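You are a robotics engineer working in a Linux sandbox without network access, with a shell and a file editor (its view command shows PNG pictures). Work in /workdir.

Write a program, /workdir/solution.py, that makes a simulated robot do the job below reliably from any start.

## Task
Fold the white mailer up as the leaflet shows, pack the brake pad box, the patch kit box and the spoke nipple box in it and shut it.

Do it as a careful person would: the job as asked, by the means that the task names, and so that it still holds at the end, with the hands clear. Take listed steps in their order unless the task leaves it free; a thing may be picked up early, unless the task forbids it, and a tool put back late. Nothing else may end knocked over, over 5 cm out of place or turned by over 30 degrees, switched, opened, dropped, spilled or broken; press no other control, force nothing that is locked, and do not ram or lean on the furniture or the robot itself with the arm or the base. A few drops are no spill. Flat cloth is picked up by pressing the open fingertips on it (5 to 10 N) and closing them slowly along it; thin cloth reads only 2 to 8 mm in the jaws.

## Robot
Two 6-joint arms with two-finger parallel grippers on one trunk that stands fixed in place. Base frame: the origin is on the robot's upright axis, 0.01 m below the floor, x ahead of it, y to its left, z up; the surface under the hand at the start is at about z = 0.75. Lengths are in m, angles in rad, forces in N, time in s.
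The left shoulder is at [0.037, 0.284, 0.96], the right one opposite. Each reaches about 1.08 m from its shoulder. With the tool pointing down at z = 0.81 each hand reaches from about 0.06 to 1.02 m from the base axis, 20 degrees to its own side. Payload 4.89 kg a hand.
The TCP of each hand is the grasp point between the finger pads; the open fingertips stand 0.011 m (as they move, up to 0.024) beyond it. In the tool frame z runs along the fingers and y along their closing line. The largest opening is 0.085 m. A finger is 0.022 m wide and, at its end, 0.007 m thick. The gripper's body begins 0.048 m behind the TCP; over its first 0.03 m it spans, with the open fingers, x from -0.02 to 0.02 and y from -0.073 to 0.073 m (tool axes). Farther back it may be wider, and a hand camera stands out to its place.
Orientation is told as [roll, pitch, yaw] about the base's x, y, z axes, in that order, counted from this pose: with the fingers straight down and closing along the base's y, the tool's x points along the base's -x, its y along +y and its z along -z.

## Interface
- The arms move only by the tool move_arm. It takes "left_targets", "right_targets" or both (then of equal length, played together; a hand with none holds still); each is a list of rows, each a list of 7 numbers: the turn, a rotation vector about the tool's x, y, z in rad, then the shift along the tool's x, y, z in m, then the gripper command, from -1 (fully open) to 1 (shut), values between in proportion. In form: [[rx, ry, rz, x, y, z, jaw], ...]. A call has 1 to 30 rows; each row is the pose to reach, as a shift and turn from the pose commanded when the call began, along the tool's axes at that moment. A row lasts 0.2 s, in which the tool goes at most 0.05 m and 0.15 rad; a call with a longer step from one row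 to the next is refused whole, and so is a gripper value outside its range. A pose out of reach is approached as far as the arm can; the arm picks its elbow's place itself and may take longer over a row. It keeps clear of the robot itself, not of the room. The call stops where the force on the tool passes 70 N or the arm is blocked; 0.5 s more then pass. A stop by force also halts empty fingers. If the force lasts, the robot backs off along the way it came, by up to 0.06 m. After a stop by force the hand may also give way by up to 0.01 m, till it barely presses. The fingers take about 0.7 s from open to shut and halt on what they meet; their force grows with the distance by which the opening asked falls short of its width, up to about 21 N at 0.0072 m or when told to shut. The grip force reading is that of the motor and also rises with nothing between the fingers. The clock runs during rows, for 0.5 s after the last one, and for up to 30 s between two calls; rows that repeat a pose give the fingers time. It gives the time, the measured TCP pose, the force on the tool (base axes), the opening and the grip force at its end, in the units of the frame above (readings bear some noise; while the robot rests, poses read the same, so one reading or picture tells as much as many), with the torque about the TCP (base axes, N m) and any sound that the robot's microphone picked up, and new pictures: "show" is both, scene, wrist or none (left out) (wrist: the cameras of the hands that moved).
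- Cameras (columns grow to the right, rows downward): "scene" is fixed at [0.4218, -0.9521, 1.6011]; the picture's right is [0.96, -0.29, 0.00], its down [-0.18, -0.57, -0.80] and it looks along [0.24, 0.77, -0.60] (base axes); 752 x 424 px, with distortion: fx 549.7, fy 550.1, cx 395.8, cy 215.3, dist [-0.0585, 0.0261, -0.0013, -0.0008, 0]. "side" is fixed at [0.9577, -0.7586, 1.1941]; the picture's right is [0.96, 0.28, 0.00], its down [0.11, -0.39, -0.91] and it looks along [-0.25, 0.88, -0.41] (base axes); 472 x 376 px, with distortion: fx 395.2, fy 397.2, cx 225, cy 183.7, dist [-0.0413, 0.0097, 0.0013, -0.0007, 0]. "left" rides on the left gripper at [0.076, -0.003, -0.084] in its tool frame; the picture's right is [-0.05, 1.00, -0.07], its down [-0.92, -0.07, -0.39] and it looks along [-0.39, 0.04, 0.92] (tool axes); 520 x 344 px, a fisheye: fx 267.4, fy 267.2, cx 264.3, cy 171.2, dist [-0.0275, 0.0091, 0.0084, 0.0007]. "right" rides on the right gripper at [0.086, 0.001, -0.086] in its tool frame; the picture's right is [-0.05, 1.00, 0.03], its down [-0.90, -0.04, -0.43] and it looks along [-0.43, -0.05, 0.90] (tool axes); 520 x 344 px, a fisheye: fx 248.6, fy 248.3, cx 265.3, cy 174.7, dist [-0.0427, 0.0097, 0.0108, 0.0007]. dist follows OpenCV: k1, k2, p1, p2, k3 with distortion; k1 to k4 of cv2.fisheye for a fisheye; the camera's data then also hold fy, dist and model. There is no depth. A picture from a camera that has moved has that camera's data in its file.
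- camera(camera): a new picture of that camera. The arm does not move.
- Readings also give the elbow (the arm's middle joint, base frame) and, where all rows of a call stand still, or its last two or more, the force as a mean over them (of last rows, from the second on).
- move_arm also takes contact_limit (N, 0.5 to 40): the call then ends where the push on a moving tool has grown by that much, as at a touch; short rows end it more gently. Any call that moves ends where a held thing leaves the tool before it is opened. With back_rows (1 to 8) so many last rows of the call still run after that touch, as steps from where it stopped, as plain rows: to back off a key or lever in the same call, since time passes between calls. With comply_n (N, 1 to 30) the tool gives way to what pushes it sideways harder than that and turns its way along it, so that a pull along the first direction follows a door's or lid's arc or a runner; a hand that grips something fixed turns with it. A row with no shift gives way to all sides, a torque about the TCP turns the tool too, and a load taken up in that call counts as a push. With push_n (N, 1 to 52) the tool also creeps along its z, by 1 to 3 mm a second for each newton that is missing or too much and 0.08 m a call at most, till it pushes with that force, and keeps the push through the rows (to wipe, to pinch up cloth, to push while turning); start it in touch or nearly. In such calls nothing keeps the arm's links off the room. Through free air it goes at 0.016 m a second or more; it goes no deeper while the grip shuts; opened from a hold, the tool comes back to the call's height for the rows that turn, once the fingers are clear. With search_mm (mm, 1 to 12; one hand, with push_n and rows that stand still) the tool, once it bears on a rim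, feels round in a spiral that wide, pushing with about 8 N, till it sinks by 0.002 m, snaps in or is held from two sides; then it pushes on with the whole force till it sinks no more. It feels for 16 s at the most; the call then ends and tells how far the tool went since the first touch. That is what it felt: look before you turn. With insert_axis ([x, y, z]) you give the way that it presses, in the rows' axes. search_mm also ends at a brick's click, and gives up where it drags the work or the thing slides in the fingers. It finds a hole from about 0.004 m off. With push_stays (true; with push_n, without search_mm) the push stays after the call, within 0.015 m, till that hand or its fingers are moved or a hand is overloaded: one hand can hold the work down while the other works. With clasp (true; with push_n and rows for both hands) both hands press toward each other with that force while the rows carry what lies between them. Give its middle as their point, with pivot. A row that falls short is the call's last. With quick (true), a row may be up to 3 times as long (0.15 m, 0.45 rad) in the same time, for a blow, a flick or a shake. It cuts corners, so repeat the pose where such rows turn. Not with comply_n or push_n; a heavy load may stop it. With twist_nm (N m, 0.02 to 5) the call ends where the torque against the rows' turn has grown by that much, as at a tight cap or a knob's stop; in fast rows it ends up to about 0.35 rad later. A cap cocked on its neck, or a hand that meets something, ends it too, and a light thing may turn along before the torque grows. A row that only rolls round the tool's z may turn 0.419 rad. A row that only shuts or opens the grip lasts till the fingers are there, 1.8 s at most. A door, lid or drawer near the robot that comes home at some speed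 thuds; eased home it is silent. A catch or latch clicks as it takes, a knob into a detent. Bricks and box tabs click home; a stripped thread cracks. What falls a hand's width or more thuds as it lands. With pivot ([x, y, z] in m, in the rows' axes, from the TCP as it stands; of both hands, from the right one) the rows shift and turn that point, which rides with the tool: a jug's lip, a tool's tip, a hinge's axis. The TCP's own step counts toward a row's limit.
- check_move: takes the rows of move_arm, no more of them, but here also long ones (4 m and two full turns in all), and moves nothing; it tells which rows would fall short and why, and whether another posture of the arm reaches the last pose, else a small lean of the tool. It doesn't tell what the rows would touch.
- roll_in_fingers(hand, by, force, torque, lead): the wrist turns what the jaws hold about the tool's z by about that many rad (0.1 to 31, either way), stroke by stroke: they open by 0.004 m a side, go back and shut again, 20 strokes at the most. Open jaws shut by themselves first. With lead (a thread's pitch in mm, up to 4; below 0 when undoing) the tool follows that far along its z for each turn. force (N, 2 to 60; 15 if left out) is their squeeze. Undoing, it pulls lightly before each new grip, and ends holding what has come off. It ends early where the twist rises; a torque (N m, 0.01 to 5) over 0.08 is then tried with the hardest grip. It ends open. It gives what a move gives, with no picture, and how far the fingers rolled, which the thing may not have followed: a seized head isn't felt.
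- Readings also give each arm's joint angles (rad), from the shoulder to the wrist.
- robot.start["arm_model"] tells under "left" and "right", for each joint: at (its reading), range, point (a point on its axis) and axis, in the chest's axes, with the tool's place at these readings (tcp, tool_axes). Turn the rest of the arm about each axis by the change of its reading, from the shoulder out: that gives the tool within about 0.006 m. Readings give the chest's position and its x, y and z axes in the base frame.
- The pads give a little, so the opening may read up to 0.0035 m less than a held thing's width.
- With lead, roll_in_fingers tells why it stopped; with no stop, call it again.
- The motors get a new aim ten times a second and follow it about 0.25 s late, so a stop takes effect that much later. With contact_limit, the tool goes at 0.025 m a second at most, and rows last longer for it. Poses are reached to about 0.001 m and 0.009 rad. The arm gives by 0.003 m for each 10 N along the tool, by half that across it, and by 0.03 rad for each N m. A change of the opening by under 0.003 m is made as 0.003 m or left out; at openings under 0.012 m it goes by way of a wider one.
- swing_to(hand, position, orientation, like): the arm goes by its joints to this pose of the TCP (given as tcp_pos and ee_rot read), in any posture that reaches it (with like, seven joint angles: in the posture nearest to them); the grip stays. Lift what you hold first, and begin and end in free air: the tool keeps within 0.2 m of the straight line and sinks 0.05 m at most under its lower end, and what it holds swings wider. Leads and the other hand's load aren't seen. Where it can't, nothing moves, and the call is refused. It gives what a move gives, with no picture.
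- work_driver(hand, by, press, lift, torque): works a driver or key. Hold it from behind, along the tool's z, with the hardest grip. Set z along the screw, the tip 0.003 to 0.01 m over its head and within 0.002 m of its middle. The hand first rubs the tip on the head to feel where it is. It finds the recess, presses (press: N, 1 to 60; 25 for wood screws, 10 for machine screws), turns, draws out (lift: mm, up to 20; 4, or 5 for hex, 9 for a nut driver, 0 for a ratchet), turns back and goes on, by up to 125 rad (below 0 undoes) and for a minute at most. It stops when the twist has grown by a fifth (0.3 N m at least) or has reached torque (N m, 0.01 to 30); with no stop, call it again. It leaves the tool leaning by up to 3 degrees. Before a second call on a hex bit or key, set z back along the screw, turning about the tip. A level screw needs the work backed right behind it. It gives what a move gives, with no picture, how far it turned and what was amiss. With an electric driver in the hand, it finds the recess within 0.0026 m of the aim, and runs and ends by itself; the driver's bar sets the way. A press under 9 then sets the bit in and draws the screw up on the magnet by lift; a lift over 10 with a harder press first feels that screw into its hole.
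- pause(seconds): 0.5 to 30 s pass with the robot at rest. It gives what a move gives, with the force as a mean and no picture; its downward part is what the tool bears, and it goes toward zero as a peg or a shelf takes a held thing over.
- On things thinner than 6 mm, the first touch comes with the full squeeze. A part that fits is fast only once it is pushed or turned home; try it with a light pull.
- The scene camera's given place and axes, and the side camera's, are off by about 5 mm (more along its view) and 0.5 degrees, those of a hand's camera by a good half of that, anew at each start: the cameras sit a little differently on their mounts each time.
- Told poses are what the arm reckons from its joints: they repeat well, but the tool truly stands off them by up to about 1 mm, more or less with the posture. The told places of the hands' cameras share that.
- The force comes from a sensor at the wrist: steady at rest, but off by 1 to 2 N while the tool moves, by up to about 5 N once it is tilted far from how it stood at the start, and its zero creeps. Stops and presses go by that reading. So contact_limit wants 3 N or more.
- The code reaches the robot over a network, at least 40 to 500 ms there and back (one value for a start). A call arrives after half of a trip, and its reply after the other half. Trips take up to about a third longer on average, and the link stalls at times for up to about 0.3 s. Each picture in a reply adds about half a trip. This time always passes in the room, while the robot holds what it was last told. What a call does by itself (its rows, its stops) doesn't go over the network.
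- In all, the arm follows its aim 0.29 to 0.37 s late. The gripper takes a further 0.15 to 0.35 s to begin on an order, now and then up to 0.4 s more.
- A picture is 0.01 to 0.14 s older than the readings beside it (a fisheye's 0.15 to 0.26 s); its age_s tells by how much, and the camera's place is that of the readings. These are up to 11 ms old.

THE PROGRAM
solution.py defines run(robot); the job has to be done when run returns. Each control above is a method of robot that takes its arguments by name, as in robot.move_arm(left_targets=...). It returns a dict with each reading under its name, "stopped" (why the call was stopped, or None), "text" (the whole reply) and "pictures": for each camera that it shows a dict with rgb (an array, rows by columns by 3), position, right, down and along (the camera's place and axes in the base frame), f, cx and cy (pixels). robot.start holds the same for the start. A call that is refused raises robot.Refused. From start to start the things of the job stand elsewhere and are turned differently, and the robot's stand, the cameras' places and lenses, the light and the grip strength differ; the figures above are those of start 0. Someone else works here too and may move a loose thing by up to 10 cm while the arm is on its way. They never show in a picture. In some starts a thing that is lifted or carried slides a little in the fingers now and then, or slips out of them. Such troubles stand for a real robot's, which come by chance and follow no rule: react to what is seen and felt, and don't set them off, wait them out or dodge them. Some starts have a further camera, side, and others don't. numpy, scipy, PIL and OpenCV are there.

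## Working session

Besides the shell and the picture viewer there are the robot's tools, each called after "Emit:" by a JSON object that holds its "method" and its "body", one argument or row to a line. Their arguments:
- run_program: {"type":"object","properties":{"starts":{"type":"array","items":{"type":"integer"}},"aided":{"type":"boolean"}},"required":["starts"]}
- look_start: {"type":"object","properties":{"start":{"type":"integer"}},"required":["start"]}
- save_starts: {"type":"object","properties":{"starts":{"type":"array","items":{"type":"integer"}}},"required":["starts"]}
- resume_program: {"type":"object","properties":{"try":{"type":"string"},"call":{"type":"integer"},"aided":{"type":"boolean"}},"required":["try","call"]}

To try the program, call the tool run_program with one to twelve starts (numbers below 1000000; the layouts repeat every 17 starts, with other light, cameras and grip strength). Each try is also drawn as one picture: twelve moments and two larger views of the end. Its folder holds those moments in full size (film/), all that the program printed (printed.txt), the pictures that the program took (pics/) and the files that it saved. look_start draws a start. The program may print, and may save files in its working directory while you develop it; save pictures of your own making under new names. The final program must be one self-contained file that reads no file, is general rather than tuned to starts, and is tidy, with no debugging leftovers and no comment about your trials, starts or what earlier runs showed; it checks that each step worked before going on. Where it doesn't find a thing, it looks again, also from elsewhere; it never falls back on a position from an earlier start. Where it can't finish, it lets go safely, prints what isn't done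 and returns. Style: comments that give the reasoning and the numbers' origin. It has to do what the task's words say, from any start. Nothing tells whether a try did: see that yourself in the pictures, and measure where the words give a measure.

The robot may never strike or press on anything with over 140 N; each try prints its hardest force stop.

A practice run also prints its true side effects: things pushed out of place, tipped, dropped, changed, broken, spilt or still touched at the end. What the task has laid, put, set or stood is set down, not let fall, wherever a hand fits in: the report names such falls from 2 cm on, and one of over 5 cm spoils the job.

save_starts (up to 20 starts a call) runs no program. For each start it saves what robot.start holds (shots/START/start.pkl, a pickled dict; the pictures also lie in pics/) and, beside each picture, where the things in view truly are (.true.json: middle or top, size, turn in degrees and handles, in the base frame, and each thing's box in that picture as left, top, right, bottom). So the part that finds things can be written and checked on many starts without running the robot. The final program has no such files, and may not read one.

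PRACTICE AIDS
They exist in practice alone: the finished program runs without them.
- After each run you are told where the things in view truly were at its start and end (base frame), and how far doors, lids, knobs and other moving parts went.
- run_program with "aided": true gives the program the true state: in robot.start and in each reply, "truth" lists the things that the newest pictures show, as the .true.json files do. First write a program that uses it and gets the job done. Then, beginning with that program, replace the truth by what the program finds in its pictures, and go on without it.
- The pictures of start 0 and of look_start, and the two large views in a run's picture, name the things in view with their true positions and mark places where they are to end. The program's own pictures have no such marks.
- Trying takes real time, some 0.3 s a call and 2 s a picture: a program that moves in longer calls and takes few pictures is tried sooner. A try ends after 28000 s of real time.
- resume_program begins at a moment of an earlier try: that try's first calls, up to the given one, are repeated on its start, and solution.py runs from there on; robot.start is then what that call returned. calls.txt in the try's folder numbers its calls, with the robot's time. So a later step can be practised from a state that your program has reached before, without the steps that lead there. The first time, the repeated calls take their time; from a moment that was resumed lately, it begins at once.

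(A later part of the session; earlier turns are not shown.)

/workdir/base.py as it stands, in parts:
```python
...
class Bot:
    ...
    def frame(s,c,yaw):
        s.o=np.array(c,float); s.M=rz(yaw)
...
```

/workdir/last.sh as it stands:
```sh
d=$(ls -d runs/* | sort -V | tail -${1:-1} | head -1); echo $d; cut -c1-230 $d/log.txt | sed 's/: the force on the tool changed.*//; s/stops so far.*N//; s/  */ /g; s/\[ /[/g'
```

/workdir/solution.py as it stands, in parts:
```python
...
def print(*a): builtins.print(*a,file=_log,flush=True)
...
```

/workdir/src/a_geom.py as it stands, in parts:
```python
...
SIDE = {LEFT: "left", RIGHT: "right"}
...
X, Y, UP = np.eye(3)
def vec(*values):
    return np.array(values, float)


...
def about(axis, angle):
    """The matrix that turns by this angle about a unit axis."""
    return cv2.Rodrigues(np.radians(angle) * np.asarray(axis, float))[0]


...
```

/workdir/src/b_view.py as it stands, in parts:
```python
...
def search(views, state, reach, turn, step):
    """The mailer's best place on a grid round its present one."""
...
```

```bash
cd /workdir && for r in 015 016; do echo == $r; cut -c1-150 runs/${r}_start0/log.txt | sed 's/: the force on the tool changed.*//; s/stops so far.*N//; s/  */ /g; s/\[ /[/g' | grep -v "cam \|table\|down" | head -${N:-52}; done
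```

```text
== 015
frame [618.1 11.6 749.8] 13.02
frame [618.2 12. 749.8] 12.96
[7|179] pinch l:[-56.6 22.2 37.7] F[0.1 1.9 3.8] g2.7 F=90 B=74 Lid=9 M=[0 1 1]13/0
SHORT -1 20.98952638358935
[8|181] behind r:[89.8 -131.5 34.7] F[17.9 -21.1 31.6] g0.0 F=92 B=66 rbE=-7 M=[-5 6 2]14/1
[9|182] ear r:[85.1 -129.7 29.9] F[-1.5 0.5 -0.7] g0.0 F=91 B=68 rbE=-2 rO=1 M=[-6 9 4]13/1 stopped in row
[10|185] ear r:[18.1 -83.4 19.5] F[-1.6 -0.3 -0.7] g0.0 B=87 rbE=110 M=[-6 9 3]13/1 
[11|187] ear r:[32.5 -60.6 19.7] F[-1.6 -0.7 -0.1] g0.0 B=72 rbE=153 M=[-5 8 3]14/1 
[12|189] wait 
[13|192] rest r:[30.9 -121. 20.4] F[-1.5 0.6 -0.6] g0.0 rbE=86 M=[-6 7 3]13/1 
[14|196] behind r:[-81.2 -123.4 36.9] F[-0. -0.6 0.1] g0.0 M=[-7 8 3]13/1 
[15|199] ear r:[-17.9 -81.8 34.9] F[0. -0.7 -0.3] g0.0 rfE=114 M=[-5 8 3]14/1 
[16|200] ear r:[-31.6 -58.6 35.1] F[0.1 -0.8 -0.6] g0.0 rfE=150 M=[-6 9 3]13/1 
[17|203] wait 
[18|206] rest r:[-29.6 -119.6 35. ] F[0.1 0.3 -0.2] g0.0 rfE=84 M=[-7 8 3]13/1 
frame [610. 18. 749.8] 13.0
[24|215] slide r:[-0.1 -239. -0.4] F[-0. -1.9 2.5] g0.0 
[25|216] pre r:[0.2 -238. -0.4] F[-0.6 -4.1 1.8] g0.0 M=[0 1 3]13/1 
[26|218] pre r:[0.2 -238. -0.4] F[-0.3 -4. 1.9] g0.0 
[27|219] pre r:[0.2 -238. -0.4] F[-0.3 -4.1 1.9] g0.0 
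[28|220] pre r:[0.3 -237.5 -0.4] F[-0.6 -5.2 2.2] g0.0 
[29|222] lift r:[0.4 -234. 25.7] F[0.1 -4.6 0.4] g0.0 rO=6 rT=8 rI=7 M=[0 2 3]13/1 
[30|224] lift r:[0.2 -217.7 64. ] F[0.2 -2.2 0. ] g0.0 rO=16 rT=15 rI=14 M=[0 1 3]13/1 
[31|227] lift r:[-0.4 -168.7 112.1] F[-0.2 -1.3 0.3] g0.0 rfE=87 rO=45 rT=21 rI=13 M=[0 0 3]13/1 
[32|230] lift r:[-0.6 -108.2 128.8] F[-0.1 -0.7 0.3] g0.0 rfE=89 rO=78 rT=16 rI=8 
[33|233] back r:[-0.8 -178.5 105.6] F[0.2 -0.1 -0.6] g0.0 rfE=88 rO=51 rT=10 rI=3 
[34|234] off r:[-0.6 -186.6 150.9] F[-0.2 0.3 -0.7] g0.0 rfE=87 rT=8 rI=1 
frame [610. 18. 749.8] 13.0
[37|238] under r:[-2.9 -247.9 53.4] F[0. 0.1 -0.4] g52.6 rO=36 
[38|240] up r:[-3. -196.9 103. ] F[-0.3 -0.3 -0.5] g52.3 rfE=88 rO=57 rT=10 rI=2 
[39|242] up r:[-2.7 -127.3 120. ] F[0.2 -0.3 0. ] g52.3 rfE=89 rbE=88 rO=86 rT=13 rI=5 
[40|244] over r:[-2.7 -91.8 107. ] F[0.3 -1.7 0.2] g52.3 rfE=90 rbE=93 rO=90 rT=30 rI=14 M=[0 1 3]13/1 
[41|246] over r:[-2.9 -74.1 73.4] F[0.3 0.3 2.7] g52.6 rbE=100 rT=65 rI=22 M=[0 0 3]13/1 
[43|248] in r:[-2.8 -73.5 61. ] F[0.2 -0.5 3.1] g53.0 rbE=99 rT=57 rI=47 
[44|249] in r:[-2.7 -74.3 48.9] F[-0.5 0. 3.3] g51.1 rbE=96 rT=50 rI=72 M=[1 0 3]13/1 
[45|251] in r:[-2.4 -76.1 39.6] F[-1.4 2.6 7.5] g46.8 rbE=93 rT=42 rI=93 
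[46|252] in r:[-2.5 -78.2 37.4] F[-4.2 5.2 20.8] g39.4 rbE=90 rO=89 rT=38 rI=104 M=[1 -1 2]13/1 
[47|253] in r:[-2.3 -81.3 37. ] F[-8. 5.7 33.7] g31.2 rbE=89 rT=37 rI=109 
[48|255] in r:[-1.8 -85.3 32.7] F[-10. 11.1 57.9] g22.2 F=90 rO=90 rT=43 rI=115 M=[2 -1 2]13/1 
[49|257] in r:[-0.8 -90. 13.1] F[-0.2 1.8 1.6] g17.5 F=91 B=73 rbE=90 rT=52 rI=119 M=[2 -4 2]13/0 stopped 
[50|259] pinch r:[-1.8 -90. 18.4] F[1.5 1.1 -3.4] g20.3 B=74 lO=2 rT=51 rI=117 M=[1 -6 4]12/2 
[51|262] open r:[-2.6 -86.6 21.9] F[0.1 10.8 2.8] g35.1 F=90 rbE=89 lO=1 rO=89 rT=40 rI=111 M=[1 -8 2]12/0 
[52|263] r:[-3.2 -89.7 109.4] F[0.1 0.3 -0.5] g28.9 F=91 Lid=8 rfE=87 rbE=86 lO=4 rO=51 rT=31 rI=68 M=[3 -7 8]13/4 stops so far: 1, the hardest 
frame [614. 10.9 749.8] 12.86
END 56 {'lW': 1, 'rW': 0, 'lfE': 92, 'rfE': 87, 'lbE': 84, 'rbE': 86, 'rO': 51, 'lT': 0, 'rT': 31, 'lI': 0, 'rI': 68, 'M': '[0 0 8]13/4', 'F': 91, 'B'
== 016
frame [609.3 14.3 749.8] 14.66
[2|6] press r:[-19.9 24.8 7.3] F[-9. 0.4 30.4] g0.0 M=[0 0 1]15/0
[6|14] slide l:[179.1 95.8 1.8] F[1.5 1.4 2.6] g85.0 M=[1 0 1]15/0
[7|16] pre l:[177.7 95. 1.4] F[2.5 1.4 2.5] g85.0 
[8|17] pre l:[177.7 95. 1.4] F[5.2 0.6 2. ] g85.0 
[9|19] lift l:[174.1 94.8 34.1] F[6.7 0.5 -0.1] g85.4 B=7 Lid=6 lW=3
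[10|21] lift l:[156. 94.7 81. ] F[5.6 1.1 0.7] g85.0 B=21 Lid=13 lW=4
[11|24] lift l:[97.6 94.7 142.5] F[4.2 2.4 3.4] g85.4 B=50
[12|27] lift l:[2.1 95.1 165.5] F[0.8 4.6 5.5] g86.2 B=87 lW=5
[13|30] back l:[130.6 94.6 117.3] F[3.5 1.9 4. ] g85.0 B=43 Lid=2 lW=-2 M=[1 -1 1]15/0
[14|32] off l:[140.6 94.9 160.5] F[-0.2 0.1 -0.9] g85.0 B=36 Lid=1 lW=-1 M=[1 0 1]15/0
[17|37] press r:[9.8 30.1 7.1] F[-9.7 -0.4 30.4] g0.0 M=[1 -1 1]15/0
[21|45] slide l:[-131.6 29.8 -1.4] F[-0.3 -0. 0. ] g0.0 M=[2 -1 1]15/0
[22|47] pre l:[-130.1 29.8 -1.2] F[-3.8 -0.2 0.3] g0.0 M=[3 0 1]14/0
[23|48] pre l:[-128.2 29.8 -1.2] F[-7.5 -0.1 0.8] g0.0 B=35 M=[4 0 1]14/0
[24|49] pre l:[-127.5 29.6 -1.4] F[-8.8 0.8 0.8] g0.0 Lid=0 M=[5 -1 1]14/0
[25|50] pre l:[-126.7 29.7 -1.3] F[-9.2 0.9 0.3] g0.0 M=[6 -1 1]14/0
[26|52] pre l:[-126.5 29.8 -1.3] F[-11.4 1.5 1.6] g0.0 
[27|53] lift l:[-125.2 30.2 9.6] F[-10.1 0.6 -1.9] g0.0 F=9
[28|55] lift l:[-119.1 30.4 27.6] F[-12.8 2.4 1.2] g0.0 F=26 M=[7 -1 1]14/0
[29|57] lift l:[-94.6 29.6 52.2] F[-7.2 0.4 4.4] g0.0 F=60
[30|59] lift l:[-62.9 29.5 59. ] F[-3.2 -0.1 1. ] g0.0 F=89
[31|60] off l:[-62.4 29.9 103.9] F[-0.1 0.3 -1. ] g0.0 F=43
[35|69] press r:[0.4 -189.9 5.1] F[-7.6 1.4 25.3] g85.4 M=[3 -1 1]14/0
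frame [612.4 13.7 749.8] 14.12
[36|72] under l:[156.9 109.7 61.7] F[0.1 -0. 0.5] g85.0 M=[0 0 1]14/0
[37|75] up l:[15.2 110.7 148.6] F[1.7 1.4 0.2] g85.0 Lid=6 lW=2
[39|80] pinch l:[56.4 111. 135.6] F[1.1 -0.2 -0.1] g3.1 B=88 Lid=2 lW=0 M=[0 0 2]14/0
[40|82] over l:[10.9 110.8 121.7] F[-0.6 4.7 10.9] g3.1 Lid=-34 lW=-1 M=[-2 0 1]15/0
[41|83] over l:[6.4 110.8 116.8] F[-1.2 3.9 9.8] g3.1 Lid=-42
[42|84] over l:[3.6 110.9 114.2] F[-0.7 4.9 14. ] g3.1 Lid=-45 lbE=-1 rbE=-1
[43|85] over l:[1.3 110.8 112.2] F[-0.2 5.3 19.6] g3.1 Lid=-47 lbE=-4 rbE=-4
[44|86] over l:[-1. 110.8 110.1] F[-0.1 5.8 26.5] g3.1 Lid=-49 lbE=-7 rbE=-7
[45|98] wait Lid=-58 lbE=-28 rbE=-28
[46|101] back l:[55.7 110.4 135.8] F[-1.6 0.2 -0.2] g3.1 B=93 Lid=-4 lW=0 lbE=-13 rbE=-13 rO=-1 M=[0 -1 2]14/0
[47|102] lid l:[43.9 110.8 134.9] F[-0.7 0.3 -1. ] g3.1 Lid=5 rI=1 M=[2 0 2]14/0
[48|103] lid l:[61.9 110.8 135.1] F[-0.1 -0.6 -0.1] g2.7 B=92 Lid=-7 rI=0
[49|106] open l:[62.4 110.5 136.3] F[0. 0. 0.2] g60.1 B=86 rO=0 M=[2 0 1]14/0
[50|109] rest l:[-37.8 140.1 185.4] F[0.6 -0.1 -0.3] g0.0 
[51|113] under l:[-129. 44.1 14.3] F[0.3 0.3 0.2] g0.0 
[52|116] over l:[-68.8 45.6 53.4] F[-2.8 0.1 0. ] g0.0 F=88 M=[3 0 1]14/0
[53|118] over l:[-30.9 45.1 40.9] F[-1.5 1. 2.7] g0.0 F=131 M=[4 -1 1]14/0
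[54|119] over l:[-23.1 44.9 35.4] F[-7.2 1.8 13.9] g0.0 F=140 lfE=-3 rfE=-3 M=[5 -1 1]13/0
[55|134] wait F=143 lfE=-13 rfE=-13
[56|138] rest l:[-109.5 45.8 120.1] F[0.3 -0.1 -1.2] g0.0 F=85 lfE=-1 rfE=-1
frame [616.7 14. 749.8] 13.35
[61|147] pinch r:[-56.5 -22.4 38.8] F[-3. -0.2 8.7] g3.1 F=90 B=84 Lid=-8 M=[0 -1 1]13/0
frame [617. 12.5 749.8] 13.04
[62|150] behind l:[95.3 128.9 16.3] F[1.1 2.6 -1. ] g0.0 M=[1 0 1]13/0
[63|153] ear l:[31.9 120.1 20.9] F[1.2 3.6 -2.5] g0.0 F=91 B=90 lbE=57 M=[0 0 2]13/1
[64|154] ear l:[18.3 81.6 22. ] F[-0.2 3.5 -1.9] g0.0 F=90 B=87 lbE=120 M=[1 0 1]13/0
[65|156] ear l:[33.2 58.7 20.9] F[-1.1 2.3 -1.2] g0.0 B=78 lbE=155
```

```bash
cd /workdir && for r in 019; do echo == $r; cut -c1-170 runs/${r}_start0/log.txt | sed 's/: the force on the tool changed.*//; s/stops so far.*N//; s/  */ /g; s/\[ /[/g' | grep "^\[" | head -34; done
```

```text
== 019
[2|294] seat r:[-2.7 -86.2 67.8] F[-2. 1.9 12.8] g0.0 F=90 B=88 Lid=-8 rW=1 lfE=92 rfE=90 lbE=86 rbE=90 lO=1 rO=90 rT=81 rI=98 M=[0 0 1]13/0 heard: click, click
[3|295] seat r:[-2.5 -86.1 66.9] F[-3. 2.2 17.1] g0.0 rT=91 rI=90
[4|297] off r:[-2.4 -87.6 108.8] F[-0.1 0. -0.2] g0.0 rT=90
[9|305] look l:[-40.2 200.2 189.7] F[0.5 1.7 -1.4] g85.0 
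[12|310] pinch r:[-56.5 -22. 37.7] F[-1.9 0.4 5. ] g2.7 
[14|314] table l:[-0.1 244.7 -0.3] F[0.4 0.8 0.3] g0.0 lO=0 stopped in row 4 (left hand)
[15|316] down l:[0.2 245.1 -0.3] F[-0.9 -0.7 2.7] g0.0 
[16|317] slide l:[0.9 239.2 -0.5] F[0.8 3.6 2.3] g0.0 
[17|318] pre l:[1.1 238.2 -0.5] F[0.6 4.3 2. ] g0.0 lO=1 M=[0 -1 1]13/0
[18|320] pre l:[1. 238.1 -0.5] F[1.1 6.4 2.2] g0.0 M=[0 -1 2]13/0
[19|322] lift l:[0.9 233.9 26.1] F[0.7 6. 0. ] g0.0 lO=5 lT=8 lI=7 M=[0 -1 2]12/0
[20|324] lift l:[1.5 218.3 64.3] F[0.6 3.7 -0.4] g0.0 lO=16 lT=14 lI=13 M=[0 -1 1]12/0
[21|327] lift l:[0.7 169.8 111.9] F[0. 2.5 0.2] g0.0 lO=45 lT=18 M=[1 0 1]12/0
[22|330] lift l:[0.3 109.2 129.1] F[-0.1 1.6 -0.2] g0.0 lO=79 lT=13 lI=7 M=[0 0 1]12/0
[23|332] back l:[1.2 179.2 105.8] F[-0.3 0.8 -0.3] g0.0 lO=51 lT=8 lI=3 M=[1 0 1]12/0
[24|334] off l:[0.9 187.8 150.6] F[-0.1 0.8 -1.2] g0.0 lT=6 lI=1 M=[0 0 1]13/0
[25|338] under l:[-3. 247.9 53.7] F[0.2 0.7 -0.3] g51.9 lO=36
[26|340] up l:[-3.1 196.5 102.6] F[-0. 1.1 -1.3] g51.5 lO=58 lT=7 lI=2
[27|342] up l:[-3.3 127. 119.9] F[-0.2 1.6 -1. ] g51.5 lO=86 lT=10 lI=5 M=[0 0 1]12/0
[28|344] over l:[-3.2 91.4 107. ] F[0.2 2.4 0.3] g51.5 lbE=90 lO=90 lT=29 lI=14 M=[1 0 1]12/0
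[29|346] over l:[-3.1 73.8 72.4] F[-0.5 0.3 1.5] g51.9 lT=74 lI=12
[30|351] in l:[-2.6 81.8 15. ] F[-0.1 -0.4 1.7] g30.4 lfE=91 lT=99 lI=60
[31|355] in l:[-2.4 89.3 17.2] F[-1.1 -0.6 -2.5] g13.3 lfE=90 lT=70 lI=106 M=[1 1 2]13/1
[32|357] pinch l:[-3.3 90. 16.8] F[1.2 2.6 -2.4] g9.4 lT=71 lI=109 M=[0 0 2]13/0
[33|359] open l:[-3.2 89.7 17.4] F[0.3 0.3 -0.7] g30.4 lT=78 lI=101 M=[0 0 1]13/0
[36|364] seat l:[-3. 85.7 67.9] F[-2.9 0.5 12.5] g0.0 lT=82 lI=97 heard: click, click
[37|366] seat l:[-2.9 85.4 66.6] F[-4.6 0.7 16.6] g0.0 lT=93 lI=87
[38|367] off l:[-2.9 86.2 109.4] F[0.2 0.8 -1. ] g0.0 lT=92
[40|370] look l:[-40. 199.6 190.1] F[0.3 2. -1.2] g85.0 B=89
```

```bash
cd /workdir/src && cat > c_arms.py <<'E'
# ---------------------------------------------------------------- moving

class GiveUp(Exception):
    """The job can't be carried on."""


def tool(side, out=0, near=0, spin=0, swing=0):
    """The tool's axes. With no angles it points down and closes along y, camera in front.

    spin rolls the camera toward the hand's own side (at 90 the jaws close along x), out
    leans the wrist to that side, near leans it to the front, swing turns all that about z.
    """
    return (about(UP, side * swing) @ about(Y, -near) @ about(X, -side * out)
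            @ about(UP, -side * spin) @ np.diag([-1.0, 1, -1]))


def tip_length(gap):
    """How far the fingertips stand beyond the TCP: they swing on links of 57 mm."""
    return np.sqrt(57.15 ** 2 - (gap / 2 - 5) ** 2) - 32.9


def backed(pose, distance):
    """A pose drawn back along the fingers."""
    tip, axes, gap = pose
    return tip - distance * axes[:, 2], axes, gap


class Arms:
    """Both arms. A pose is (point between the fingertips, tool axes, gap of the jaws),
    given in the mailer's frame."""

    def __init__(self, robot):
        self.robot, self.reading = robot, robot.start
        self.origin, self.frame = np.zeros(3), np.eye(3)
        self.heard = ""
        self.aims = {s: self.read(s) for s in SIDE}     # TCP, axes and gap, in the base frame

    def read(self, side):
        name = SIDE[side]
        axes = Rotation.from_euler("xyz", self.reading[name + "_ee_rot"]).as_matrix() @ tool(side)
        return 1000 * np.array(self.reading[name + "_tcp_pos"]), axes, self.gap(side)

    def gap(self, side):
        return 1000 * self.reading[SIDE[side] + "_finger_gap"]

    def force(self, side):
        return self.frame.T @ self.reading[SIDE[side] + "_contact_force"]

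    def to_mailer(self, tcp, axes, gap):
        tip = tcp + tip_length(gap) * axes[:, 2]
        return self.frame.T @ (tip - self.origin), self.frame.T @ axes, gap

    def to_base(self, tip, axes, gap):
        axes = self.frame @ axes
        return self.origin + self.frame @ tip - tip_length(gap) * axes[:, 2], axes, gap

    def tip(self, side):
        return self.to_mailer(*self.read(side))[0]

    def pose(self, side, shift=0, gap=None):
        """The pose last asked for, shifted or with another gap."""
        tip, axes, old_gap = self.to_mailer(*self.aims[side])
        return tip + shift, axes, old_gap if gap is None else gap

    def anchor(self, *sides):
        """Rows are relative, so reckoning on from the measured pose takes out the arm's error."""
        for side in sides:
            self.aims[side] = (*self.read(side)[:2], self.aims[side][2])

    def rows(self, side, poses, step):
        """A path cut into rows of at most step mm and 7.5 degrees, inside a row's limits."""
        rows, (tip, axes, gap) = [], self.pose(side)
        for next_tip, next_axes, next_gap in poses:
            turn = Rotation.from_matrix(axes.T @ next_axes).as_rotvec(degrees=True)
            count = max(np.linalg.norm(next_tip - tip) / step, np.linalg.norm(turn) / 7.5, 1)
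            for k in np.linspace(0, 1, int(np.ceil(count)) + 1)[1:]:
                rows.append(self.to_base(tip + k * (next_tip - tip), axes @ about(turn, k),
                                         gap + k * (next_gap - gap)))
            tip, axes, gap = next_tip, next_axes, next_gap
        return rows

    def move(self, side, poses, step=40, hold=0, laden=False, **options):
        """Follows a path, then holds still for some rows. Gives why it stopped, or None."""
        rows = self.rows(side, poses, step)
        rows += rows[-1:] * hold
        while rows:
            batch, (start, start_axes, _) = rows[:30], self.aims[side]
            targets = [[*Rotation.from_matrix(start_axes.T @ axes).as_rotvec(),
                        *start_axes.T @ (tcp - start) / 1000, np.clip(1 - gap / 42.5, -1, 1)]
                       for tcp, axes, gap in batch]
            options[SIDE[side] + "_targets"] = np.array(targets).tolist()
            self.reading = self.robot.move_arm(**options)
            self.heard += str(self.reading.get("heard") or "")
            stopped = self.reading["stopped"]
            row = re.search(r"stopped in row (\d+)", self.reading["text"])
            done = min(int(row[1]), len(batch)) if row else len(batch)
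            self.aims[side] = batch[done - 1]
            if stopped:
                self.anchor(*SIDE)
            elif "push_n" in options or self.shortfall(side) > 12:
                self.anchor(side)
            if stopped and (laden or "left the tool" not in self.reading["text"]):
                return stopped
            rows = rows[done:]
            if stopped and rows:    # card that springs off a finger reads as a lost load: go on
                rows = self.rows(side, [self.to_mailer(*rows[0])], step) + rows[1:]
        return None

    def shortfall(self, side):
        return np.linalg.norm(self.read(side)[0] - self.aims[side][0])

    def go(self, side, poses, step=40, within=1.5):
        """Moves through free air, and makes sure of having arrived."""
        for _ in range(3):
            if self.move(side, poses, step, hold=1):
                raise GiveUp(f"the {SIDE[side]} arm met something on its way")
            self.anchor(side)
            miss, poses = np.linalg.norm(self.pose(side)[0] - poses[-1][0]), poses[-1:]
            if miss < within:
                return
        if miss > within + 8:
            raise GiveUp(f"the {SIDE[side]} arm doesn't reach")

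    def feel(self, side, poses, step=5, limit=4):
        """Moves slowly, and tells whether a touch ended the move."""
        return bool(self.move(side, poses, step, contact_limit=limit))

    def grip(self, side, gap):
        self.move(side, [self.pose(side, gap=gap)], hold=3)

    def press(self, side, force):
        """Presses straight down, and goes on pressing while the other hand works."""
        down = (self.aims[side][1].T @ -UP).tolist()
        self.move(side, [self.pose(side)], hold=4, push_n=force, push_stays=True, insert_axis=down)

    def wait(self, seconds):
        self.reading = self.robot.pause(seconds=seconds)

    def blocks(self, viewer):
        """Blocks round the parts of the hands that a hand's camera can see, as point clouds."""
        clouds = []
        for side in SIDE:
            tcp, axes, gap = self.read(side)
            # Half the size along the tool's x; its y from and to; height over the tips from and to.
            finger = [(12, gap / 2 - 1, gap / 2 + 9, 0, 40), (15, gap / 2 - 1, gap / 2 + 20, 38, 50),
                      (20, gap / 3, gap / 2 + 30, 48, 66), (21, 0, 66 + gap / 10, 66, 100)]
            sizes = [(x, f * y0, f * y1, z0, z1) for x, y0, y1, z0, z1 in finger for f in (1, -1)]
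            if side != viewer:
                sizes += [(105, -45, 45, 100, 150), (60, -60, 60, 150, 330)]
            for x, y0, y1, z0, z1 in sizes:
                grid = product(*(np.linspace(*ends, 3) for ends in ((-x, x), (y0, y1), (-z0, -z1))))
                clouds.append(tcp + (np.array(list(grid)) + tip_length(gap) * UP) @ axes.T)
        return clouds


E
cd .. && cat > e.py <<'E'
import pickle,builtins
np.set_printoptions(precision=1,suppress=True,linewidth=200)
_log=open('log.txt','w')
def log(*a): builtins.print(*a,file=_log,flush=True)
def run(robot):
    a=Arms(robot); T={}; pics=[]
    def upd(r): T.update({t['name']:t for t in r.get('truth') or []})
    upd(robot.start); m=T['white mailer']; a.origin=np.array(m['centre'])*1000-1.5*UP; a.frame=about(UP,m['yaw']+90)
    def snap(s,tag):
        old={k:v['centre'] for k,v in T.items() if k.endswith(('box','mailer'))}
        r=robot.camera(camera=SIDE[s]); upd(r); pics.append(dict(tag=tag,hand=s,pic=r['pictures'][SIDE[s]],blocks=a.blocks(s),truth=dict(T),seen=[t['name'] for t in r['truth']]))
        for k,v in old.items():
            d=(np.array(T[k]['centre'])-v)*1000
            if np.abs(d).max()>3 and tag[:2] not in('he','pu'): log('MOVED',tag,k,d)
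    park=lambda s:(vec(-40,s*200,190),tool(s,out=25,spin=60),85)
    try:
        for s in SIDE: a.go(s,[park(s)],within=50); snap(s,'cal'); log('park',a.tip(s))
        for s in SIDE:
            for y,sp in((50,110),(20,0),(20,-60)):
                a.go(s,[(vec(20,s*y,140),tool(s,spin=sp),85)],within=50); snap(s,'cal')
            if s==1:
                R=tool(s); a.go(s,[(vec(0,0,60),R,0),(vec(0,0,12),R,0)]); f0=a.force(s); a.feel(s,[(vec(0,0,-5),R,0)],1.5,3); log('touch',a.tip(s),a.force(s)-f0,a.origin[2],m['foot_top_z'],repr(a.reading['stopped']))
                a.move(s,[a.pose(s,-2*UP)],hold=2); log('touch',a.tip(s),a.force(s)-f0); pics.append(dict(tag='touch',z=a.tip(s)[2]+a.origin[2])); a.go(s,[a.pose(s,50*UP)],within=9)
            a.go(s,[park(s)],within=50)
        for n,s,y in(('brake pad box',1,70),('patch kit box',-1,0),('spoke nipple box',-1,-70)):
          for attempt in range(3):
            for i in range(2):
                t=T[n]; p=a.frame.T@(np.array(t['centre'])*1000-a.origin); p[2]=5; w=t['size'][1]*1000
                sp=(-s*(t['yaw']-m['yaw']-90)+60)%180-60; R=tool(s,near=10,swing=-sp)
                a.go(s,[(p+90*UP,R,85)],within=5); snap(s,'box '+n)
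                if np.abs(np.array(T[n]['centre'])-t['centre']).max()<.003: break
            a.go(s,[(p+25*UP,R,w+26)]); snap(s,'low '+n); a.feel(s,[(p,R,w+26)]); a.grip(s,w-9); log(n,w,a.gap(s),a.reading[SIDE[s]+'_grip_force']); f0=a.force(s)
            R1=tool(s,near=10)
            st=a.move(s,[(p+30*UP,R,w-9),(vec(0,s*230,35),R1,w-9),(vec(0,s*150,98),R1,w-9),(vec(0,y,98),R1,w-9)],step=20,hold=2,laden=True)
            snap(s,'held '+n); t=T[n]; log('  held',st,a.gap(s),a.force(s)-f0,a.tip(s),a.frame.T@(np.array(t['centre'])*1000-a.origin)-a.tip(s),t['tilt'],a.heard)
            if not st:
                a.move(s,[(vec(0,y,20),R1,w-9)],15,laden=True)
                st=a.move(s,[(vec(0,y,5),R1,w-9)],3,laden=True,contact_limit=3); log('  down',st,a.tip(s),a.gap(s))
            ok=a.gap(s)>w-6
            a.grip(s,w+10); a.go(s,[a.pose(s,90*UP,85)],within=9); snap(s,'put '+n); t=T[n]; log('  put',a.frame.T@(np.array(t['centre'])*1000-a.origin),t['tilt'],t['yaw']-m['yaw']-90,a.heard)
            if ok: break
          a.go(s,[park(s)],within=50)
    finally: pickle.dump(pics,open('pics.pkl','wb'))
E
cat src/a_geom.py src/c_arms.py e.py > solution.py; python3 -m py_compile solution.py
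```

```text
(no output)
```

Emit:
{"method": "run_program", "body": {
  "starts": [10,13,6],
  "aided": true
}}

```text
start 10: the program crashed; ended at 46 s after 25 calls; force stops 0; side effects: none; picture: runs/027_start10/film.png
truly, at the start (base frame, m): white mailer middle [0.377, 0.022, 0.742], turned -54.0 degrees; brake pad box middle [0.361, 0.431, 0.749], turned -29.0 degrees; white mailer inside top [0.38, 0.024, 0.744], turned -54.0 degrees; patch kit box middle [0.435, -0.257, 0.749], turned -90.0 degrees; spoke nipple box middle [0.528, -0.222, 0.749], turned -95.0 degrees; white mailer tuck flap middle [0.588, 0.174, 0.742], turned to -0.0 degrees (shut 90.0, open 0.0); white mailer left lid wing middle [0.458, 0.211, 0.742], turned to 0.0 degrees (shut 90.0, open 0.0); white mailer lid middle [0.52, 0.125, 0.742], turned to -0.0 degrees (shut 90.0, open 0.0); orange t-shirt middle [0.664, -0.486, 0.771], its own corners (two of the hem, then the upper outer ends) [[0.586, -0.468, 0.742], [0.654, -0.515, 0.745], [0.655, -0.572, 0.742], [0.606, -0.399, 0.742]], the middle of its top edge [0.763, -0.507, 0.75], 18% lying open; white mailer left back ear middle [0.381, 0.167, 0.742], turned to 0.0 degrees (shut 90.0, open 0.0); white mailer back wall middle [0.449, 0.074, 0.742], turned to -0.0 degrees (shut 90.0, open 0.0); white mailer right lid wing middle [0.582, 0.04, 0.742], turned to 0.0 degrees (shut 90.0, open 0.0); white mailer right inner wall middle [0.492, -0.138, 0.742], turned to 0.0 degrees (shut 90.0, open 0.0); white mailer right wall top middle [0.472, -0.109, 0.742], turned to 0.0 degrees (shut 90.0, open 0.0); white mailer right back ear middle [0.515, -0.02, 0.742], turned to 0.0 degrees (shut 90.0, open 0.0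); mailer leaflet middle [0.832, 0.045, 0.873], turned -102.0 degrees
truly, at the end (base frame, m): white mailer middle [0.377, 0.022, 0.742], turned -54.0 degrees; brake pad box middle [0.361, 0.431, 0.749], turned -29.0 degrees; white mailer inside top [0.38, 0.024, 0.744], turned -54.0 degrees; patch kit box middle [0.435, -0.257, 0.749], turned -90.0 degrees; spoke nipple box middle [0.528, -0.222, 0.749], turned -95.0 degrees; white mailer left inner wall middle [0.261, 0.182, 0.742], turned to -0.0 degrees (shut 90.0, open 0.0); white mailer left wall top middle [0.282, 0.153, 0.742], turned to -0.0 degrees (shut 90.0, open 0.0); white mailer right inner wall middle [0.492, -0.138, 0.742], turned to -0.0 degrees (shut 90.0, open 0.0); white mailer right wall top middle [0.472, -0.109, 0.742], turned to -0.0 degrees (shut 90.0, open 0.0); white mailer left outer wall middle [0.303, 0.124, 0.742], turned to 0.0 degrees (shut 90.0, open 0.0); white mailer right outer wall middle [0.451, -0.08, 0.742], turned to 0.0 degrees (shut 90.0, open 0.0); white mailer right front ear middle [0.373, -0.123, 0.742], turned to 0.0 degrees (shut 90.0, open 0.0); white mailer left back ear middle [0.381, 0.167, 0.742], turned to 0.0 degrees (shut 90.0, open 0.0); white mailer left front ear middle [0.238, 0.064, 0.742], turned to 0.0 degrees (shut 90.0, open 0.0); white mailer right back ear middle [0.515, -0.02, 0.742], turned to 0.0 degrees (shut 90.0, open 0.0); white mailer left lid wing middle [0.458, 0.211, 0.742], turned to 0.0 degrees (shut 90.0, open 0.0)
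truly, parts that move: white mailer tuck flap turns from 90 (shut) to 0 (open) degrees: -0 at the start, -0 to -0 on the way, -0 at the end; white mailer left lid wing turns from 90 (shut) to 0 (open) degrees: 0 at the start, 0 to 0 on the way, 0 at the end; white mailer lid turns from 90 (shut) to 0 (open) degrees: -0 at the start, -0 to -0 on the way, 0 at the end; white mailer left back ear turns from 90 (shut) to 0 (open) degrees: 0 at the start, 0 to 0 on the way, 0 at the end; white mailer back wall turns from 90 (shut) to 0 (open) degrees: -0 at the start, -0 to -0 on the way, -0 at the end; white mailer right lid wing turns from 90 (shut) to 0 (open) degrees: 0 at the start, 0 to 0 on the way, 0 at the end; white mailer right inner wall turns from 90 (shut) to 0 (open) degrees: 0 at the start, 0 to 0 on the way, -0 at the end; white mailer right wall top turns from 90 (shut) to 0 (open) degrees: 0 at the start, 0 to 0 on the way, -0 at the end
Traceback (most recent call last):
  File "solution.py", line 314, in run
    a.go(s,[(p+90*UP,R,85)],within=5); snap(s,'box '+n)
    ~~~~^^^^^^^^^^^^^^^^^^^^^^^^^^^^^
  File "solution.py", line 251, in go
    raise GiveUp(f"the {SIDE[side]} arm doesn't reach")
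<run_path>.GiveUp: the left arm doesn't reach

start 13: the program ran to its end; ended at 139 s after 79 calls; force stops 0; side effects: none; picture: runs/027_start13/film.png
truly, at the start (base frame, m): white mailer middle [0.432, 0.057, 0.732], turned -105.0 degrees; brake pad box middle [0.389, 0.396, 0.739], turned -99.0 degrees; white mailer inside top [0.436, 0.056, 0.733], turned -105.0 degrees; patch kit box middle [0.492, -0.264, 0.738], turned -90.0 degrees; spoke nipple box middle [0.619, -0.265, 0.739], turned -56.0 degrees; white mailer left wall top middle [0.474, 0.214, 0.732], turned to 0.0 degrees (shut 90.0, open 0.0); white mailer left inner wall middle [0.483, 0.248, 0.732], turned to 0.0 degrees (shut 90.0, open 0.0); white mailer left outer wall middle [0.465, 0.179, 0.732], turned to -0.0 degrees (shut 90.0, open 0.0); white mailer left back ear middle [0.546, 0.146, 0.732], turned to 0.0 degrees (shut 90.0, open 0.0); white mailer left lid wing middle [0.63, 0.115, 0.732], turned to 0.0 degrees (shut 90.0, open 0.0); white mailer left front ear middle [0.377, 0.191, 0.732], turned to -0.0 degrees (shut 90.0, open 0.0); white mailer back wall middle [0.519, 0.034, 0.732], turned to -0.0 degrees (shut 90.0, open 0.0); white mailer right lid wing middle [0.576, -0.09, 0.732], turned to 0.0 degrees (shut 90.0, open 0.0); white mailer lid middle [0.603, 0.012, 0.732], turned to -0.0 degrees (shut 90.0, open 0.0); white mailer front wall middle [0.347, 0.08, 0.732], turned to 0.0 degrees (shut 90.0, open 0.0); white mailer right back ear middle [0.488, -0.076, 0.732], turned to 0.0 degrees (shut 90.0, open 0.0)
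truly, at the end (base frame, m): white mailer middle [0.433, 0.057, 0.732], turned -105.0 degrees; brake pad box middle [0.453, 0.125, 0.742], turned -15.0 degrees; white mailer inside top [0.436, 0.056, 0.733], turned -105.0 degrees; patch kit box middle [0.43, 0.057, 0.741], turned 165.0 degrees; spoke nipple box middle [0.414, -0.01, 0.742], turned -15.0 degrees; white mailer left inner wall middle [0.483, 0.248, 0.732], turned to -0.0 degrees (shut 90.0, open 0.0); white mailer right inner wall middle [0.382, -0.133, 0.732], turned to -0.0 degrees (shut 90.0, open 0.0); white mailer left wall top middle [0.474, 0.214, 0.732], turned to -0.0 degrees (shut 90.0, open 0.0); white mailer right wall top middle [0.391, -0.099, 0.732], turned to -0.0 degrees (shut 90.0, open 0.0); white mailer left outer wall middle [0.465, 0.179, 0.732], turned to 0.0 degrees (shut 90.0, open 0.0); white mailer right outer wall middle [0.4, -0.064, 0.732], turned to 0.0 degrees (shut 90.0, open 0.0); white mailer left front ear middle [0.377, 0.191, 0.732], turned to 0.0 degrees (shut 90.0, open 0.0); white mailer right front ear middle [0.318, -0.031, 0.732], turned to 0.0 degrees (shut 90.0, open 0.0); white mailer left back ear middle [0.547, 0.146, 0.732], turned to 0.0 degrees (shut 90.0, open 0.0); white mailer right back ear middle [0.488, -0.076, 0.732], turned to 0.0 degrees (shut 90.0, open 0.0); white mailer front wall middle [0.347, 0.08, 0.732], turned to 0.0 degrees (shut 90.0, open 0.0)
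truly, parts that move: white mailer left wall top turns from 90 (shut) to 0 (open) degrees: 0 at the start, 0 to 0 on the way, -0 at the end; white mailer left inner wall turns from 90 (shut) to 0 (open) degrees: 0 at the start, 0 to 0 on the way, -0 at the end; white mailer left outer wall turns from 90 (shut) to 0 (open) degrees: -0 at the start, -0 to -0 on the way, 0 at the end; white mailer left back ear turns from 90 (shut) to 0 (open) degrees: 0 at the start, 0 to 0 on the way, 0 at the end; white mailer left lid wing turns from 90 (shut) to 0 (open) degrees: 0 at the start, 0 to 0 on the way, 0 at the end; white mailer left front ear turns from 90 (shut) to 0 (open) degrees: -0 at the start, -0 to -0 on the way, 0 at the end; white mailer back wall turns from 90 (shut) to 0 (open) degrees: -0 at the start, -0 to -0 on the way, 0 at the end; white mailer right lid wing turns from 90 (shut) to 0 (open) degrees: 0 at the start, 0 to 0 on the way, 0 at the end

start 6: the program ran to its end; ended at 204 s after 91 calls; force stops 0; side effects: pad box broken; patch box broken; nipple box broken; picture: runs/027_start6/film.png
truly, at the start (base frame, m): white mailer middle [0.734, 0.07, 0.74], turned -107.0 degrees; brake pad box middle [0.689, 0.392, 0.747], turned -142.0 degrees; white mailer inside top [0.738, 0.069, 0.742], turned -107.0 degrees; patch kit box middle [0.754, -0.305, 0.747], turned -79.0 degrees; spoke nipple box middle [0.828, -0.284, 0.747], turned -69.0 degrees; white mailer front wall middle [0.649, 0.096, 0.74], turned to 0.0 degrees (shut 90.0, open 0.0); white mailer left front ear middle [0.684, 0.206, 0.74], turned to -0.0 degrees (shut 90.0, open 0.0); white mailer right front ear middle [0.617, -0.014, 0.74], turned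 to -0.0 degrees (shut 90.0, open 0.0); white mailer left outer wall middle [0.771, 0.191, 0.74], turned to -0.0 degrees (shut 90.0, open 0.0); white mailer left wall top middle [0.781, 0.225, 0.74], turned to 0.0 degrees (shut 90.0, open 0.0); white mailer right inner wall middle [0.677, -0.118, 0.74], turned to 0.0 degrees (shut 90.0, open 0.0); white mailer left inner wall middle [0.791, 0.259, 0.74], turned to 0.0 degrees (shut 90.0, open 0.0); white mailer right wall top middle [0.687, -0.085, 0.74], turned to 0.0 degrees (shut 90.0, open 0.0); white mailer right outer wall middle [0.698, -0.05, 0.74], turned to -0.0 degrees (shut 90.0, open 0.0); white mailer left back ear middle [0.852, 0.155, 0.74], turned to 0.0 degrees (shut 90.0, open 0.0); white mailer back wall middle [0.82, 0.045, 0.74], turned to -0.0 degrees (shut 90.0, open 0.0)
truly, at the end (base frame, m): white mailer middle [0.735, 0.072, 0.74], turned -107.0 degrees; brake pad box middle [0.756, 0.138, 0.75], turned 163.0 degrees; white mailer inside top [0.739, 0.071, 0.742], turned -107.0 degrees; patch kit box middle [0.735, 0.07, 0.75], turned 163.0 degrees; spoke nipple box middle [0.714, 0.003, 0.75], turned -17.0 degrees; white mailer left inner wall middle [0.793, 0.261, 0.74], turned to -0.0 degrees (shut 90.0, open 0.0); white mailer right inner wall middle [0.677, -0.116, 0.74], turned to -0.0 degrees (shut 90.0, open 0.0); white mailer left wall top middle [0.782, 0.227, 0.74], turned to -0.0 degrees (shut 90.0, open 0.0); white mailer right wall top middle [0.688, -0.083, 0.74], turned to -0.0 degrees (shut 90.0, open 0.0); white mailer left outer wall middle [0.772, 0.193, 0.74], turned to 0.0 degrees (shut 90.0, open 0.0); white mailer right outer wall middle [0.698, -0.048, 0.74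], turned to 0.0 degrees (shut 90.0, open 0.0); white mailer left front ear middle [0.685, 0.208, 0.74], turned to 0.0 degrees (shut 90.0, open 0.0); white mailer right front ear middle [0.618, -0.012, 0.74], turned to 0.0 degrees (shut 90.0, open 0.0); white mailer left back ear middle [0.852, 0.157, 0.74], turned to 0.0 degrees (shut 90.0, open 0.0); white mailer right back ear middle [0.785, -0.063, 0.74], turned to 0.0 degrees (shut 90.0, open 0.0); white mailer front wall middle [0.65, 0.098, 0.74], turned to 0.0 degrees (shut 90.0, open 0.0)
truly, parts that move: white mailer front wall turns from 90 (shut) to 0 (open) degrees: 0 at the start, 0 to 0 on the way, 0 at the end; white mailer left front ear turns from 90 (shut) to 0 (open) degrees: -0 at the start, -0 to -0 on the way, 0 at the end; white mailer right front ear turns from 90 (shut) to 0 (open) degrees: -0 at the start, -0 to -0 on the way, 0 at the end; white mailer left outer wall turns from 90 (shut) to 0 (open) degrees: -0 at the start, -0 to -0 on the way, 0 at the end; white mailer left wall top turns from 90 (shut) to 0 (open) degrees: 0 at the start, 0 to 0 on the way, -0 at the end; white mailer right inner wall turns from 90 (shut) to 0 (open) degrees: 0 at the start, 0 to 0 on the way, -0 at the end; white mailer left inner wall turns from 90 (shut) to 0 (open) degrees: 0 at the start, 0 to 0 on the way, -0 at the end; white mailer right wall top turns from 90 (shut) to 0 (open) degrees: 0 at the start, 0 to 0 on the way, -0 at the end
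```

```bash
cd /workdir; for i in 1 2 3; do sh last.sh $i; done
```

```text
runs/027_start13
park [-39.8 200.5 190.8]
park [-41. -200.2 190.5]
touch [0.6 -0.4 2.6] [0.4 0.4 0.7] 730.5 [0.73, 0.733] "stopped in row 9 (left hand)
touch [0.6 -0.4 2.5] [-1. 1.2 5.3]
brake pad box 42.0 41.099999999999994 43.4
 held None 41.099999999999994 [0.8 1. 0.1] [1.2 70.6 97.6] [0.5 0.3 -3.1] 1 
 down stopped in row 2 (left hand)
 put [1.7 70.9 11.5] 0 0.0 
MOVED low patch kit box patch kit box [61. -50. 0.]
patch kit box 45.0 36.4 0.0
 held None 36.4 [0.1 -0.7 0. ] [0.5 0.8 97.2] [212.4 -327.8 -89.7] 0 
 down None [0.5 1. 4.6] 36.4
 put [212.9 -327. 7.5] 0 -72.0 
patch kit box 45.0 43.9 42.9
 held None 43.9 [0.1 -0.6 -0.1] [-2.1 -0.8 98.7] [0.2 0.3 0.8] 0 
 down stopped in row 5 (right hand)
 put [-1.9 -0.5 10.5] 0 180.0 
spoke nipple box 43.0 42.4 43.3
 held None 42.4 [0. 0.6 -2.7] [-0.4 -70.2 100. ] [0.6 -0.2 1.5] 1 
 down stopped in row 5 (right hand)
 put [-0. -69.4 11.5] 0 0.0 
runs/027_start10
park [-40.1 200. 190.2]
park [-39.5 -200. 189.8]
touch [0.2 -0.5 3. ] [0.5 -0.4 0.8] 740.5 [0.741, 0.744] "stopped in row 9 (left hand)
touch [0.2 -0.3 2.9] [0.3 0.9 5.1]
runs/027_start6
park [-40.4 199.9 190.8]
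park [-40.6 -199.7 190.4]
touch [0.5 -0.5 3.6] [0.5 -0.2 0.3] 738.5 [0.739, 0.742] "stopped in row 8 (left hand)
touch [0.5 -0.5 3.5] [-0.7 -0.1 3.8]
brake pad box 43.0 37.199999999999996 21.0
 held None 37.199999999999996 [0.6 -0.5 0. ] [-0. 70. 98.8] [-0.4 -0. 2.7] 0 crack
 down stopped in row 5 (left hand)
 put [0.5 70.2 11.5] 0 180.0 crack
patch kit box 42.0 35.7 22.7
 held None 35.7 [-0.5 -1.6 -2.4] [-0.9 0.2 97.8] [0.9 -0.2 2.7] 0 crackcrack
 down stopped in row 5 (right hand)
 put [-0.3 1. 11.5] 0 180.0 crackcrack
patch kit box 42.0 36.0 15.6
 held None 36.0 [-0.5 0. -1.1] [0.2 0.3 98.5] [0.8 -0. 6. ] 0 crackcrack
 down None [0.2 0.2 5.6] 36.0
 put [0. 0. 11.5] 0 180.0 crackcrack
patch kit box 42.0 36.0 16.7
 held None 36.0 [1.3 -0.8 -2.1] [0.1 0. 98.1] [0.8 0.3 6.4] 0 crackcrack
 down None [0.2 0.3 5.8] 36.0
 put [1. 0.3 11.5] 0 180.0 crackcrack
spoke nipple box 40.0 34.4 25.8
 held None 34.4 [-0.4 -0.2 0. ] [0.2 -70.7 98.5] [-0.4 -0.5 3. ] 0 crackcrackcrack
 down stopped in row 5 (right hand)
 put [0.5 -69.9 11.5] 0 0.0 crackcrackcrack
```

```bash
cd /workdir
cat > e.py <<'E'
import pickle,builtins
np.set_printoptions(precision=1,suppress=True,linewidth=200)
_log=open('log.txt','w')
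def log(*a): builtins.print(*a,file=_log,flush=True)
def run(robot):
    a=Arms(robot); T={}; pics=[]
    def upd(r): T.update({t['name']:t for t in r.get('truth') or []})
    upd(robot.start); m=T['white mailer']; a.origin=np.array(m['centre'])*1000-1.5*UP; a.frame=about(UP,m['yaw']+90)
    log([k for k in robot.start]); log([l for l in robot.start['text'].split('\n') if 'force' in l and len(l)>80])
    s=1; start,A,_=a.aims[s]
    for x,near,sw in((361,10,29),(361,0,29),(361,-10,29),(330,-10,0),(400,10,0),(361,10,100),(1100,0,0)):
        R=tool(s,near=near,swing=-sw); rows=[]
        for z in(850,745):
            tcp=vec(x,431,z)-R[:,2]*15; rows.append([*Rotation.from_matrix(A.T@R).as_rotvec(),*A.T@(tcp-start)/1000,-1])
        r=robot.check_move(left_targets=np.array(rows).tolist()); log(x,near,sw,{k:v for k,v in r.items() if k not in('truth','text')}); log(r['text'])
    for n,s in(('brake pad box',1),('patch kit box',-1)):
        t=T[n]; p=a.frame.T@(np.array(t['centre'])*1000-a.origin); p[2]=5; w=t['size'][1]*1000
        sp=(-s*(t['yaw']-m['yaw']-90)+60)%180-60; R=tool(s,near=10,swing=-sp)
        a.go(s,[(p+90*UP,R,85),(p+25*UP,R,w+26)]); a.go(s,[(p,R,w+26)])
        for d in((5,2,-1,-4,-7) if s==1 else (6,2,5,1,5,0,4,-.5,4,-1,4,-1.5,4,-2,4,-2.5,4,-3,4,-4,4,-5,4,-6)):
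            a.grip(s,w+d)
            if d<3: log(n,w,d,round(a.gap(s)-w,1),a.reading[SIDE[s]+'_grip_force'],a.heard,[l for l in a.reading['text'].split('\n') if not l.startswith(('left','right','chest','time'))])
        a.grip(s,70); a.go(s,[a.pose(s,90*UP)])
E
cat src/a_geom.py src/c_arms.py e.py > solution.py; python3 -m py_compile solution.py; cat > last.sh <<'E'
d=$(ls -dt runs/* | sed -n ${1:-1}p); echo $d; cut -c1-${W:-230} $d/log.txt | sed 's/  */ /g; s/\[ /[/g'
E
```

```text
(no output)
```

Emit:
{"method": "run_program", "body": {
  "starts": [6],
  "aided": true
}}

```text
start 6: the program ran to its end; ended at 87 s after 44 calls; force stops 0; side effects: pad box broken; picture: runs/028_start6/film.png
truly, at the start (base frame, m): white mailer middle [0.734, 0.07, 0.74], turned -107.0 degrees; brake pad box middle [0.689, 0.392, 0.747], turned -142.0 degrees; white mailer inside top [0.738, 0.069, 0.742], turned -107.0 degrees; patch kit box middle [0.754, -0.305, 0.747], turned -79.0 degrees; spoke nipple box middle [0.828, -0.284, 0.747], turned -69.0 degrees; white mailer front wall middle [0.649, 0.096, 0.74], turned to 0.0 degrees (shut 90.0, open 0.0); white mailer left front ear middle [0.684, 0.206, 0.74], turned to -0.0 degrees (shut 90.0, open 0.0); white mailer right front ear middle [0.617, -0.014, 0.74], turned to -0.0 degrees (shut 90.0, open 0.0); white mailer left outer wall middle [0.771, 0.191, 0.74], turned to -0.0 degrees (shut 90.0, open 0.0); white mailer left wall top middle [0.781, 0.225, 0.74], turned to 0.0 degrees (shut 90.0, open 0.0); white mailer right inner wall middle [0.677, -0.118, 0.74], turned to 0.0 degrees (shut 90.0, open 0.0); white mailer left inner wall middle [0.791, 0.259, 0.74], turned to 0.0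 degrees (shut 90.0, open 0.0); white mailer right wall top middle [0.687, -0.085, 0.74], turned to 0.0 degrees (shut 90.0, open 0.0); white mailer right outer wall middle [0.698, -0.05, 0.74], turned to -0.0 degrees (shut 90.0, open 0.0); white mailer left back ear middle [0.852, 0.155, 0.74], turned to 0.0 degrees (shut 90.0, open 0.0); white mailer back wall middle [0.82, 0.045, 0.74], turned to -0.0 degrees (shut 90.0, open 0.0)
truly, at the end (base frame, m): white mailer middle [0.734, 0.07, 0.74], turned -107.0 degrees; brake pad box middle [0.69, 0.392, 0.747], turned -142.0 degrees; white mailer inside top [0.738, 0.069, 0.742], turned -107.0 degrees; patch kit box middle [0.755, -0.305, 0.747], turned -79.0 degrees; spoke nipple box middle [0.828, -0.284, 0.747], turned -69.0 degrees; white mailer left inner wall middle [0.791, 0.259, 0.74], turned to 0.0 degrees (shut 90.0, open 0.0); white mailer left front ear middle [0.684, 0.206, 0.74], turned to -0.0 degrees (shut 90.0, open 0.0); white mailer left wall top middle [0.781, 0.225, 0.74], turned to 0.0 degrees (shut 90.0, open 0.0); white mailer right inner wall middle [0.677, -0.118, 0.74], turned to 0.0 degrees (shut 90.0, open 0.0); white mailer left outer wall middle [0.771, 0.191, 0.74], turned to -0.0 degrees (shut 90.0, open 0.0); white mailer right wall top middle [0.687, -0.085, 0.74], turned to 0.0 degrees (shut 90.0, open 0.0); white mailer right back ear middle [0.785, -0.065, 0.74], turned to 0.0 degrees (shut 90.0, open 0.0); white mailer right lid wing middle [0.873, -0.082, 0.74], turned to 0.0 degrees (shut 90.0, open 0.0); white mailer right outer wall middle [0.698, -0.05, 0.74], turned to -0.0 degrees (shut 90.0, open 0.0); white mailer left back ear middle [0.852, 0.155, 0.74], turned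 to 0.0 degrees (shut 90.0, open 0.0); orange t-shirt middle [0.956, -0.531, 0.769], its own corners (two of the hem, then the upper outer ends) [[0.879, -0.509, 0.74], [0.944, -0.56, 0.743], [0.942, -0.617, 0.74], [0.903, -0.441, 0.74]], the middle of its top edge [1.054, -0.558, 0.748], 18% lying open
truly, parts that move: white mailer front wall turns from 90 (shut) to 0 (open) degrees: 0 at the start, 0 to 0 on the way, 0 at the end; white mailer left front ear turns from 90 (shut) to 0 (open) degrees: -0 at the start, -0 to -0 on the way, -0 at the end; white mailer right front ear turns from 90 (shut) to 0 (open) degrees: -0 at the start, -0 to -0 on the way, -0 at the end; white mailer left outer wall turns from 90 (shut) to 0 (open) degrees: -0 at the start, -0 to -0 on the way, -0 at the end; white mailer left wall top turns from 90 (shut) to 0 (open) degrees: 0 at the start, 0 to 0 on the way, 0 at the end; white mailer right inner wall turns from 90 (shut) to 0 (open) degrees: 0 at the start, 0 to 0 on the way, 0 at the end; white mailer left inner wall turns from 90 (shut) to 0 (open) degrees: 0 at the start, 0 to 0 on the way, 0 at the end; white mailer right wall top turns from 90 (shut) to 0 (open) degrees: 0 at the start, 0 to 0 on the way, 0 at the end
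```

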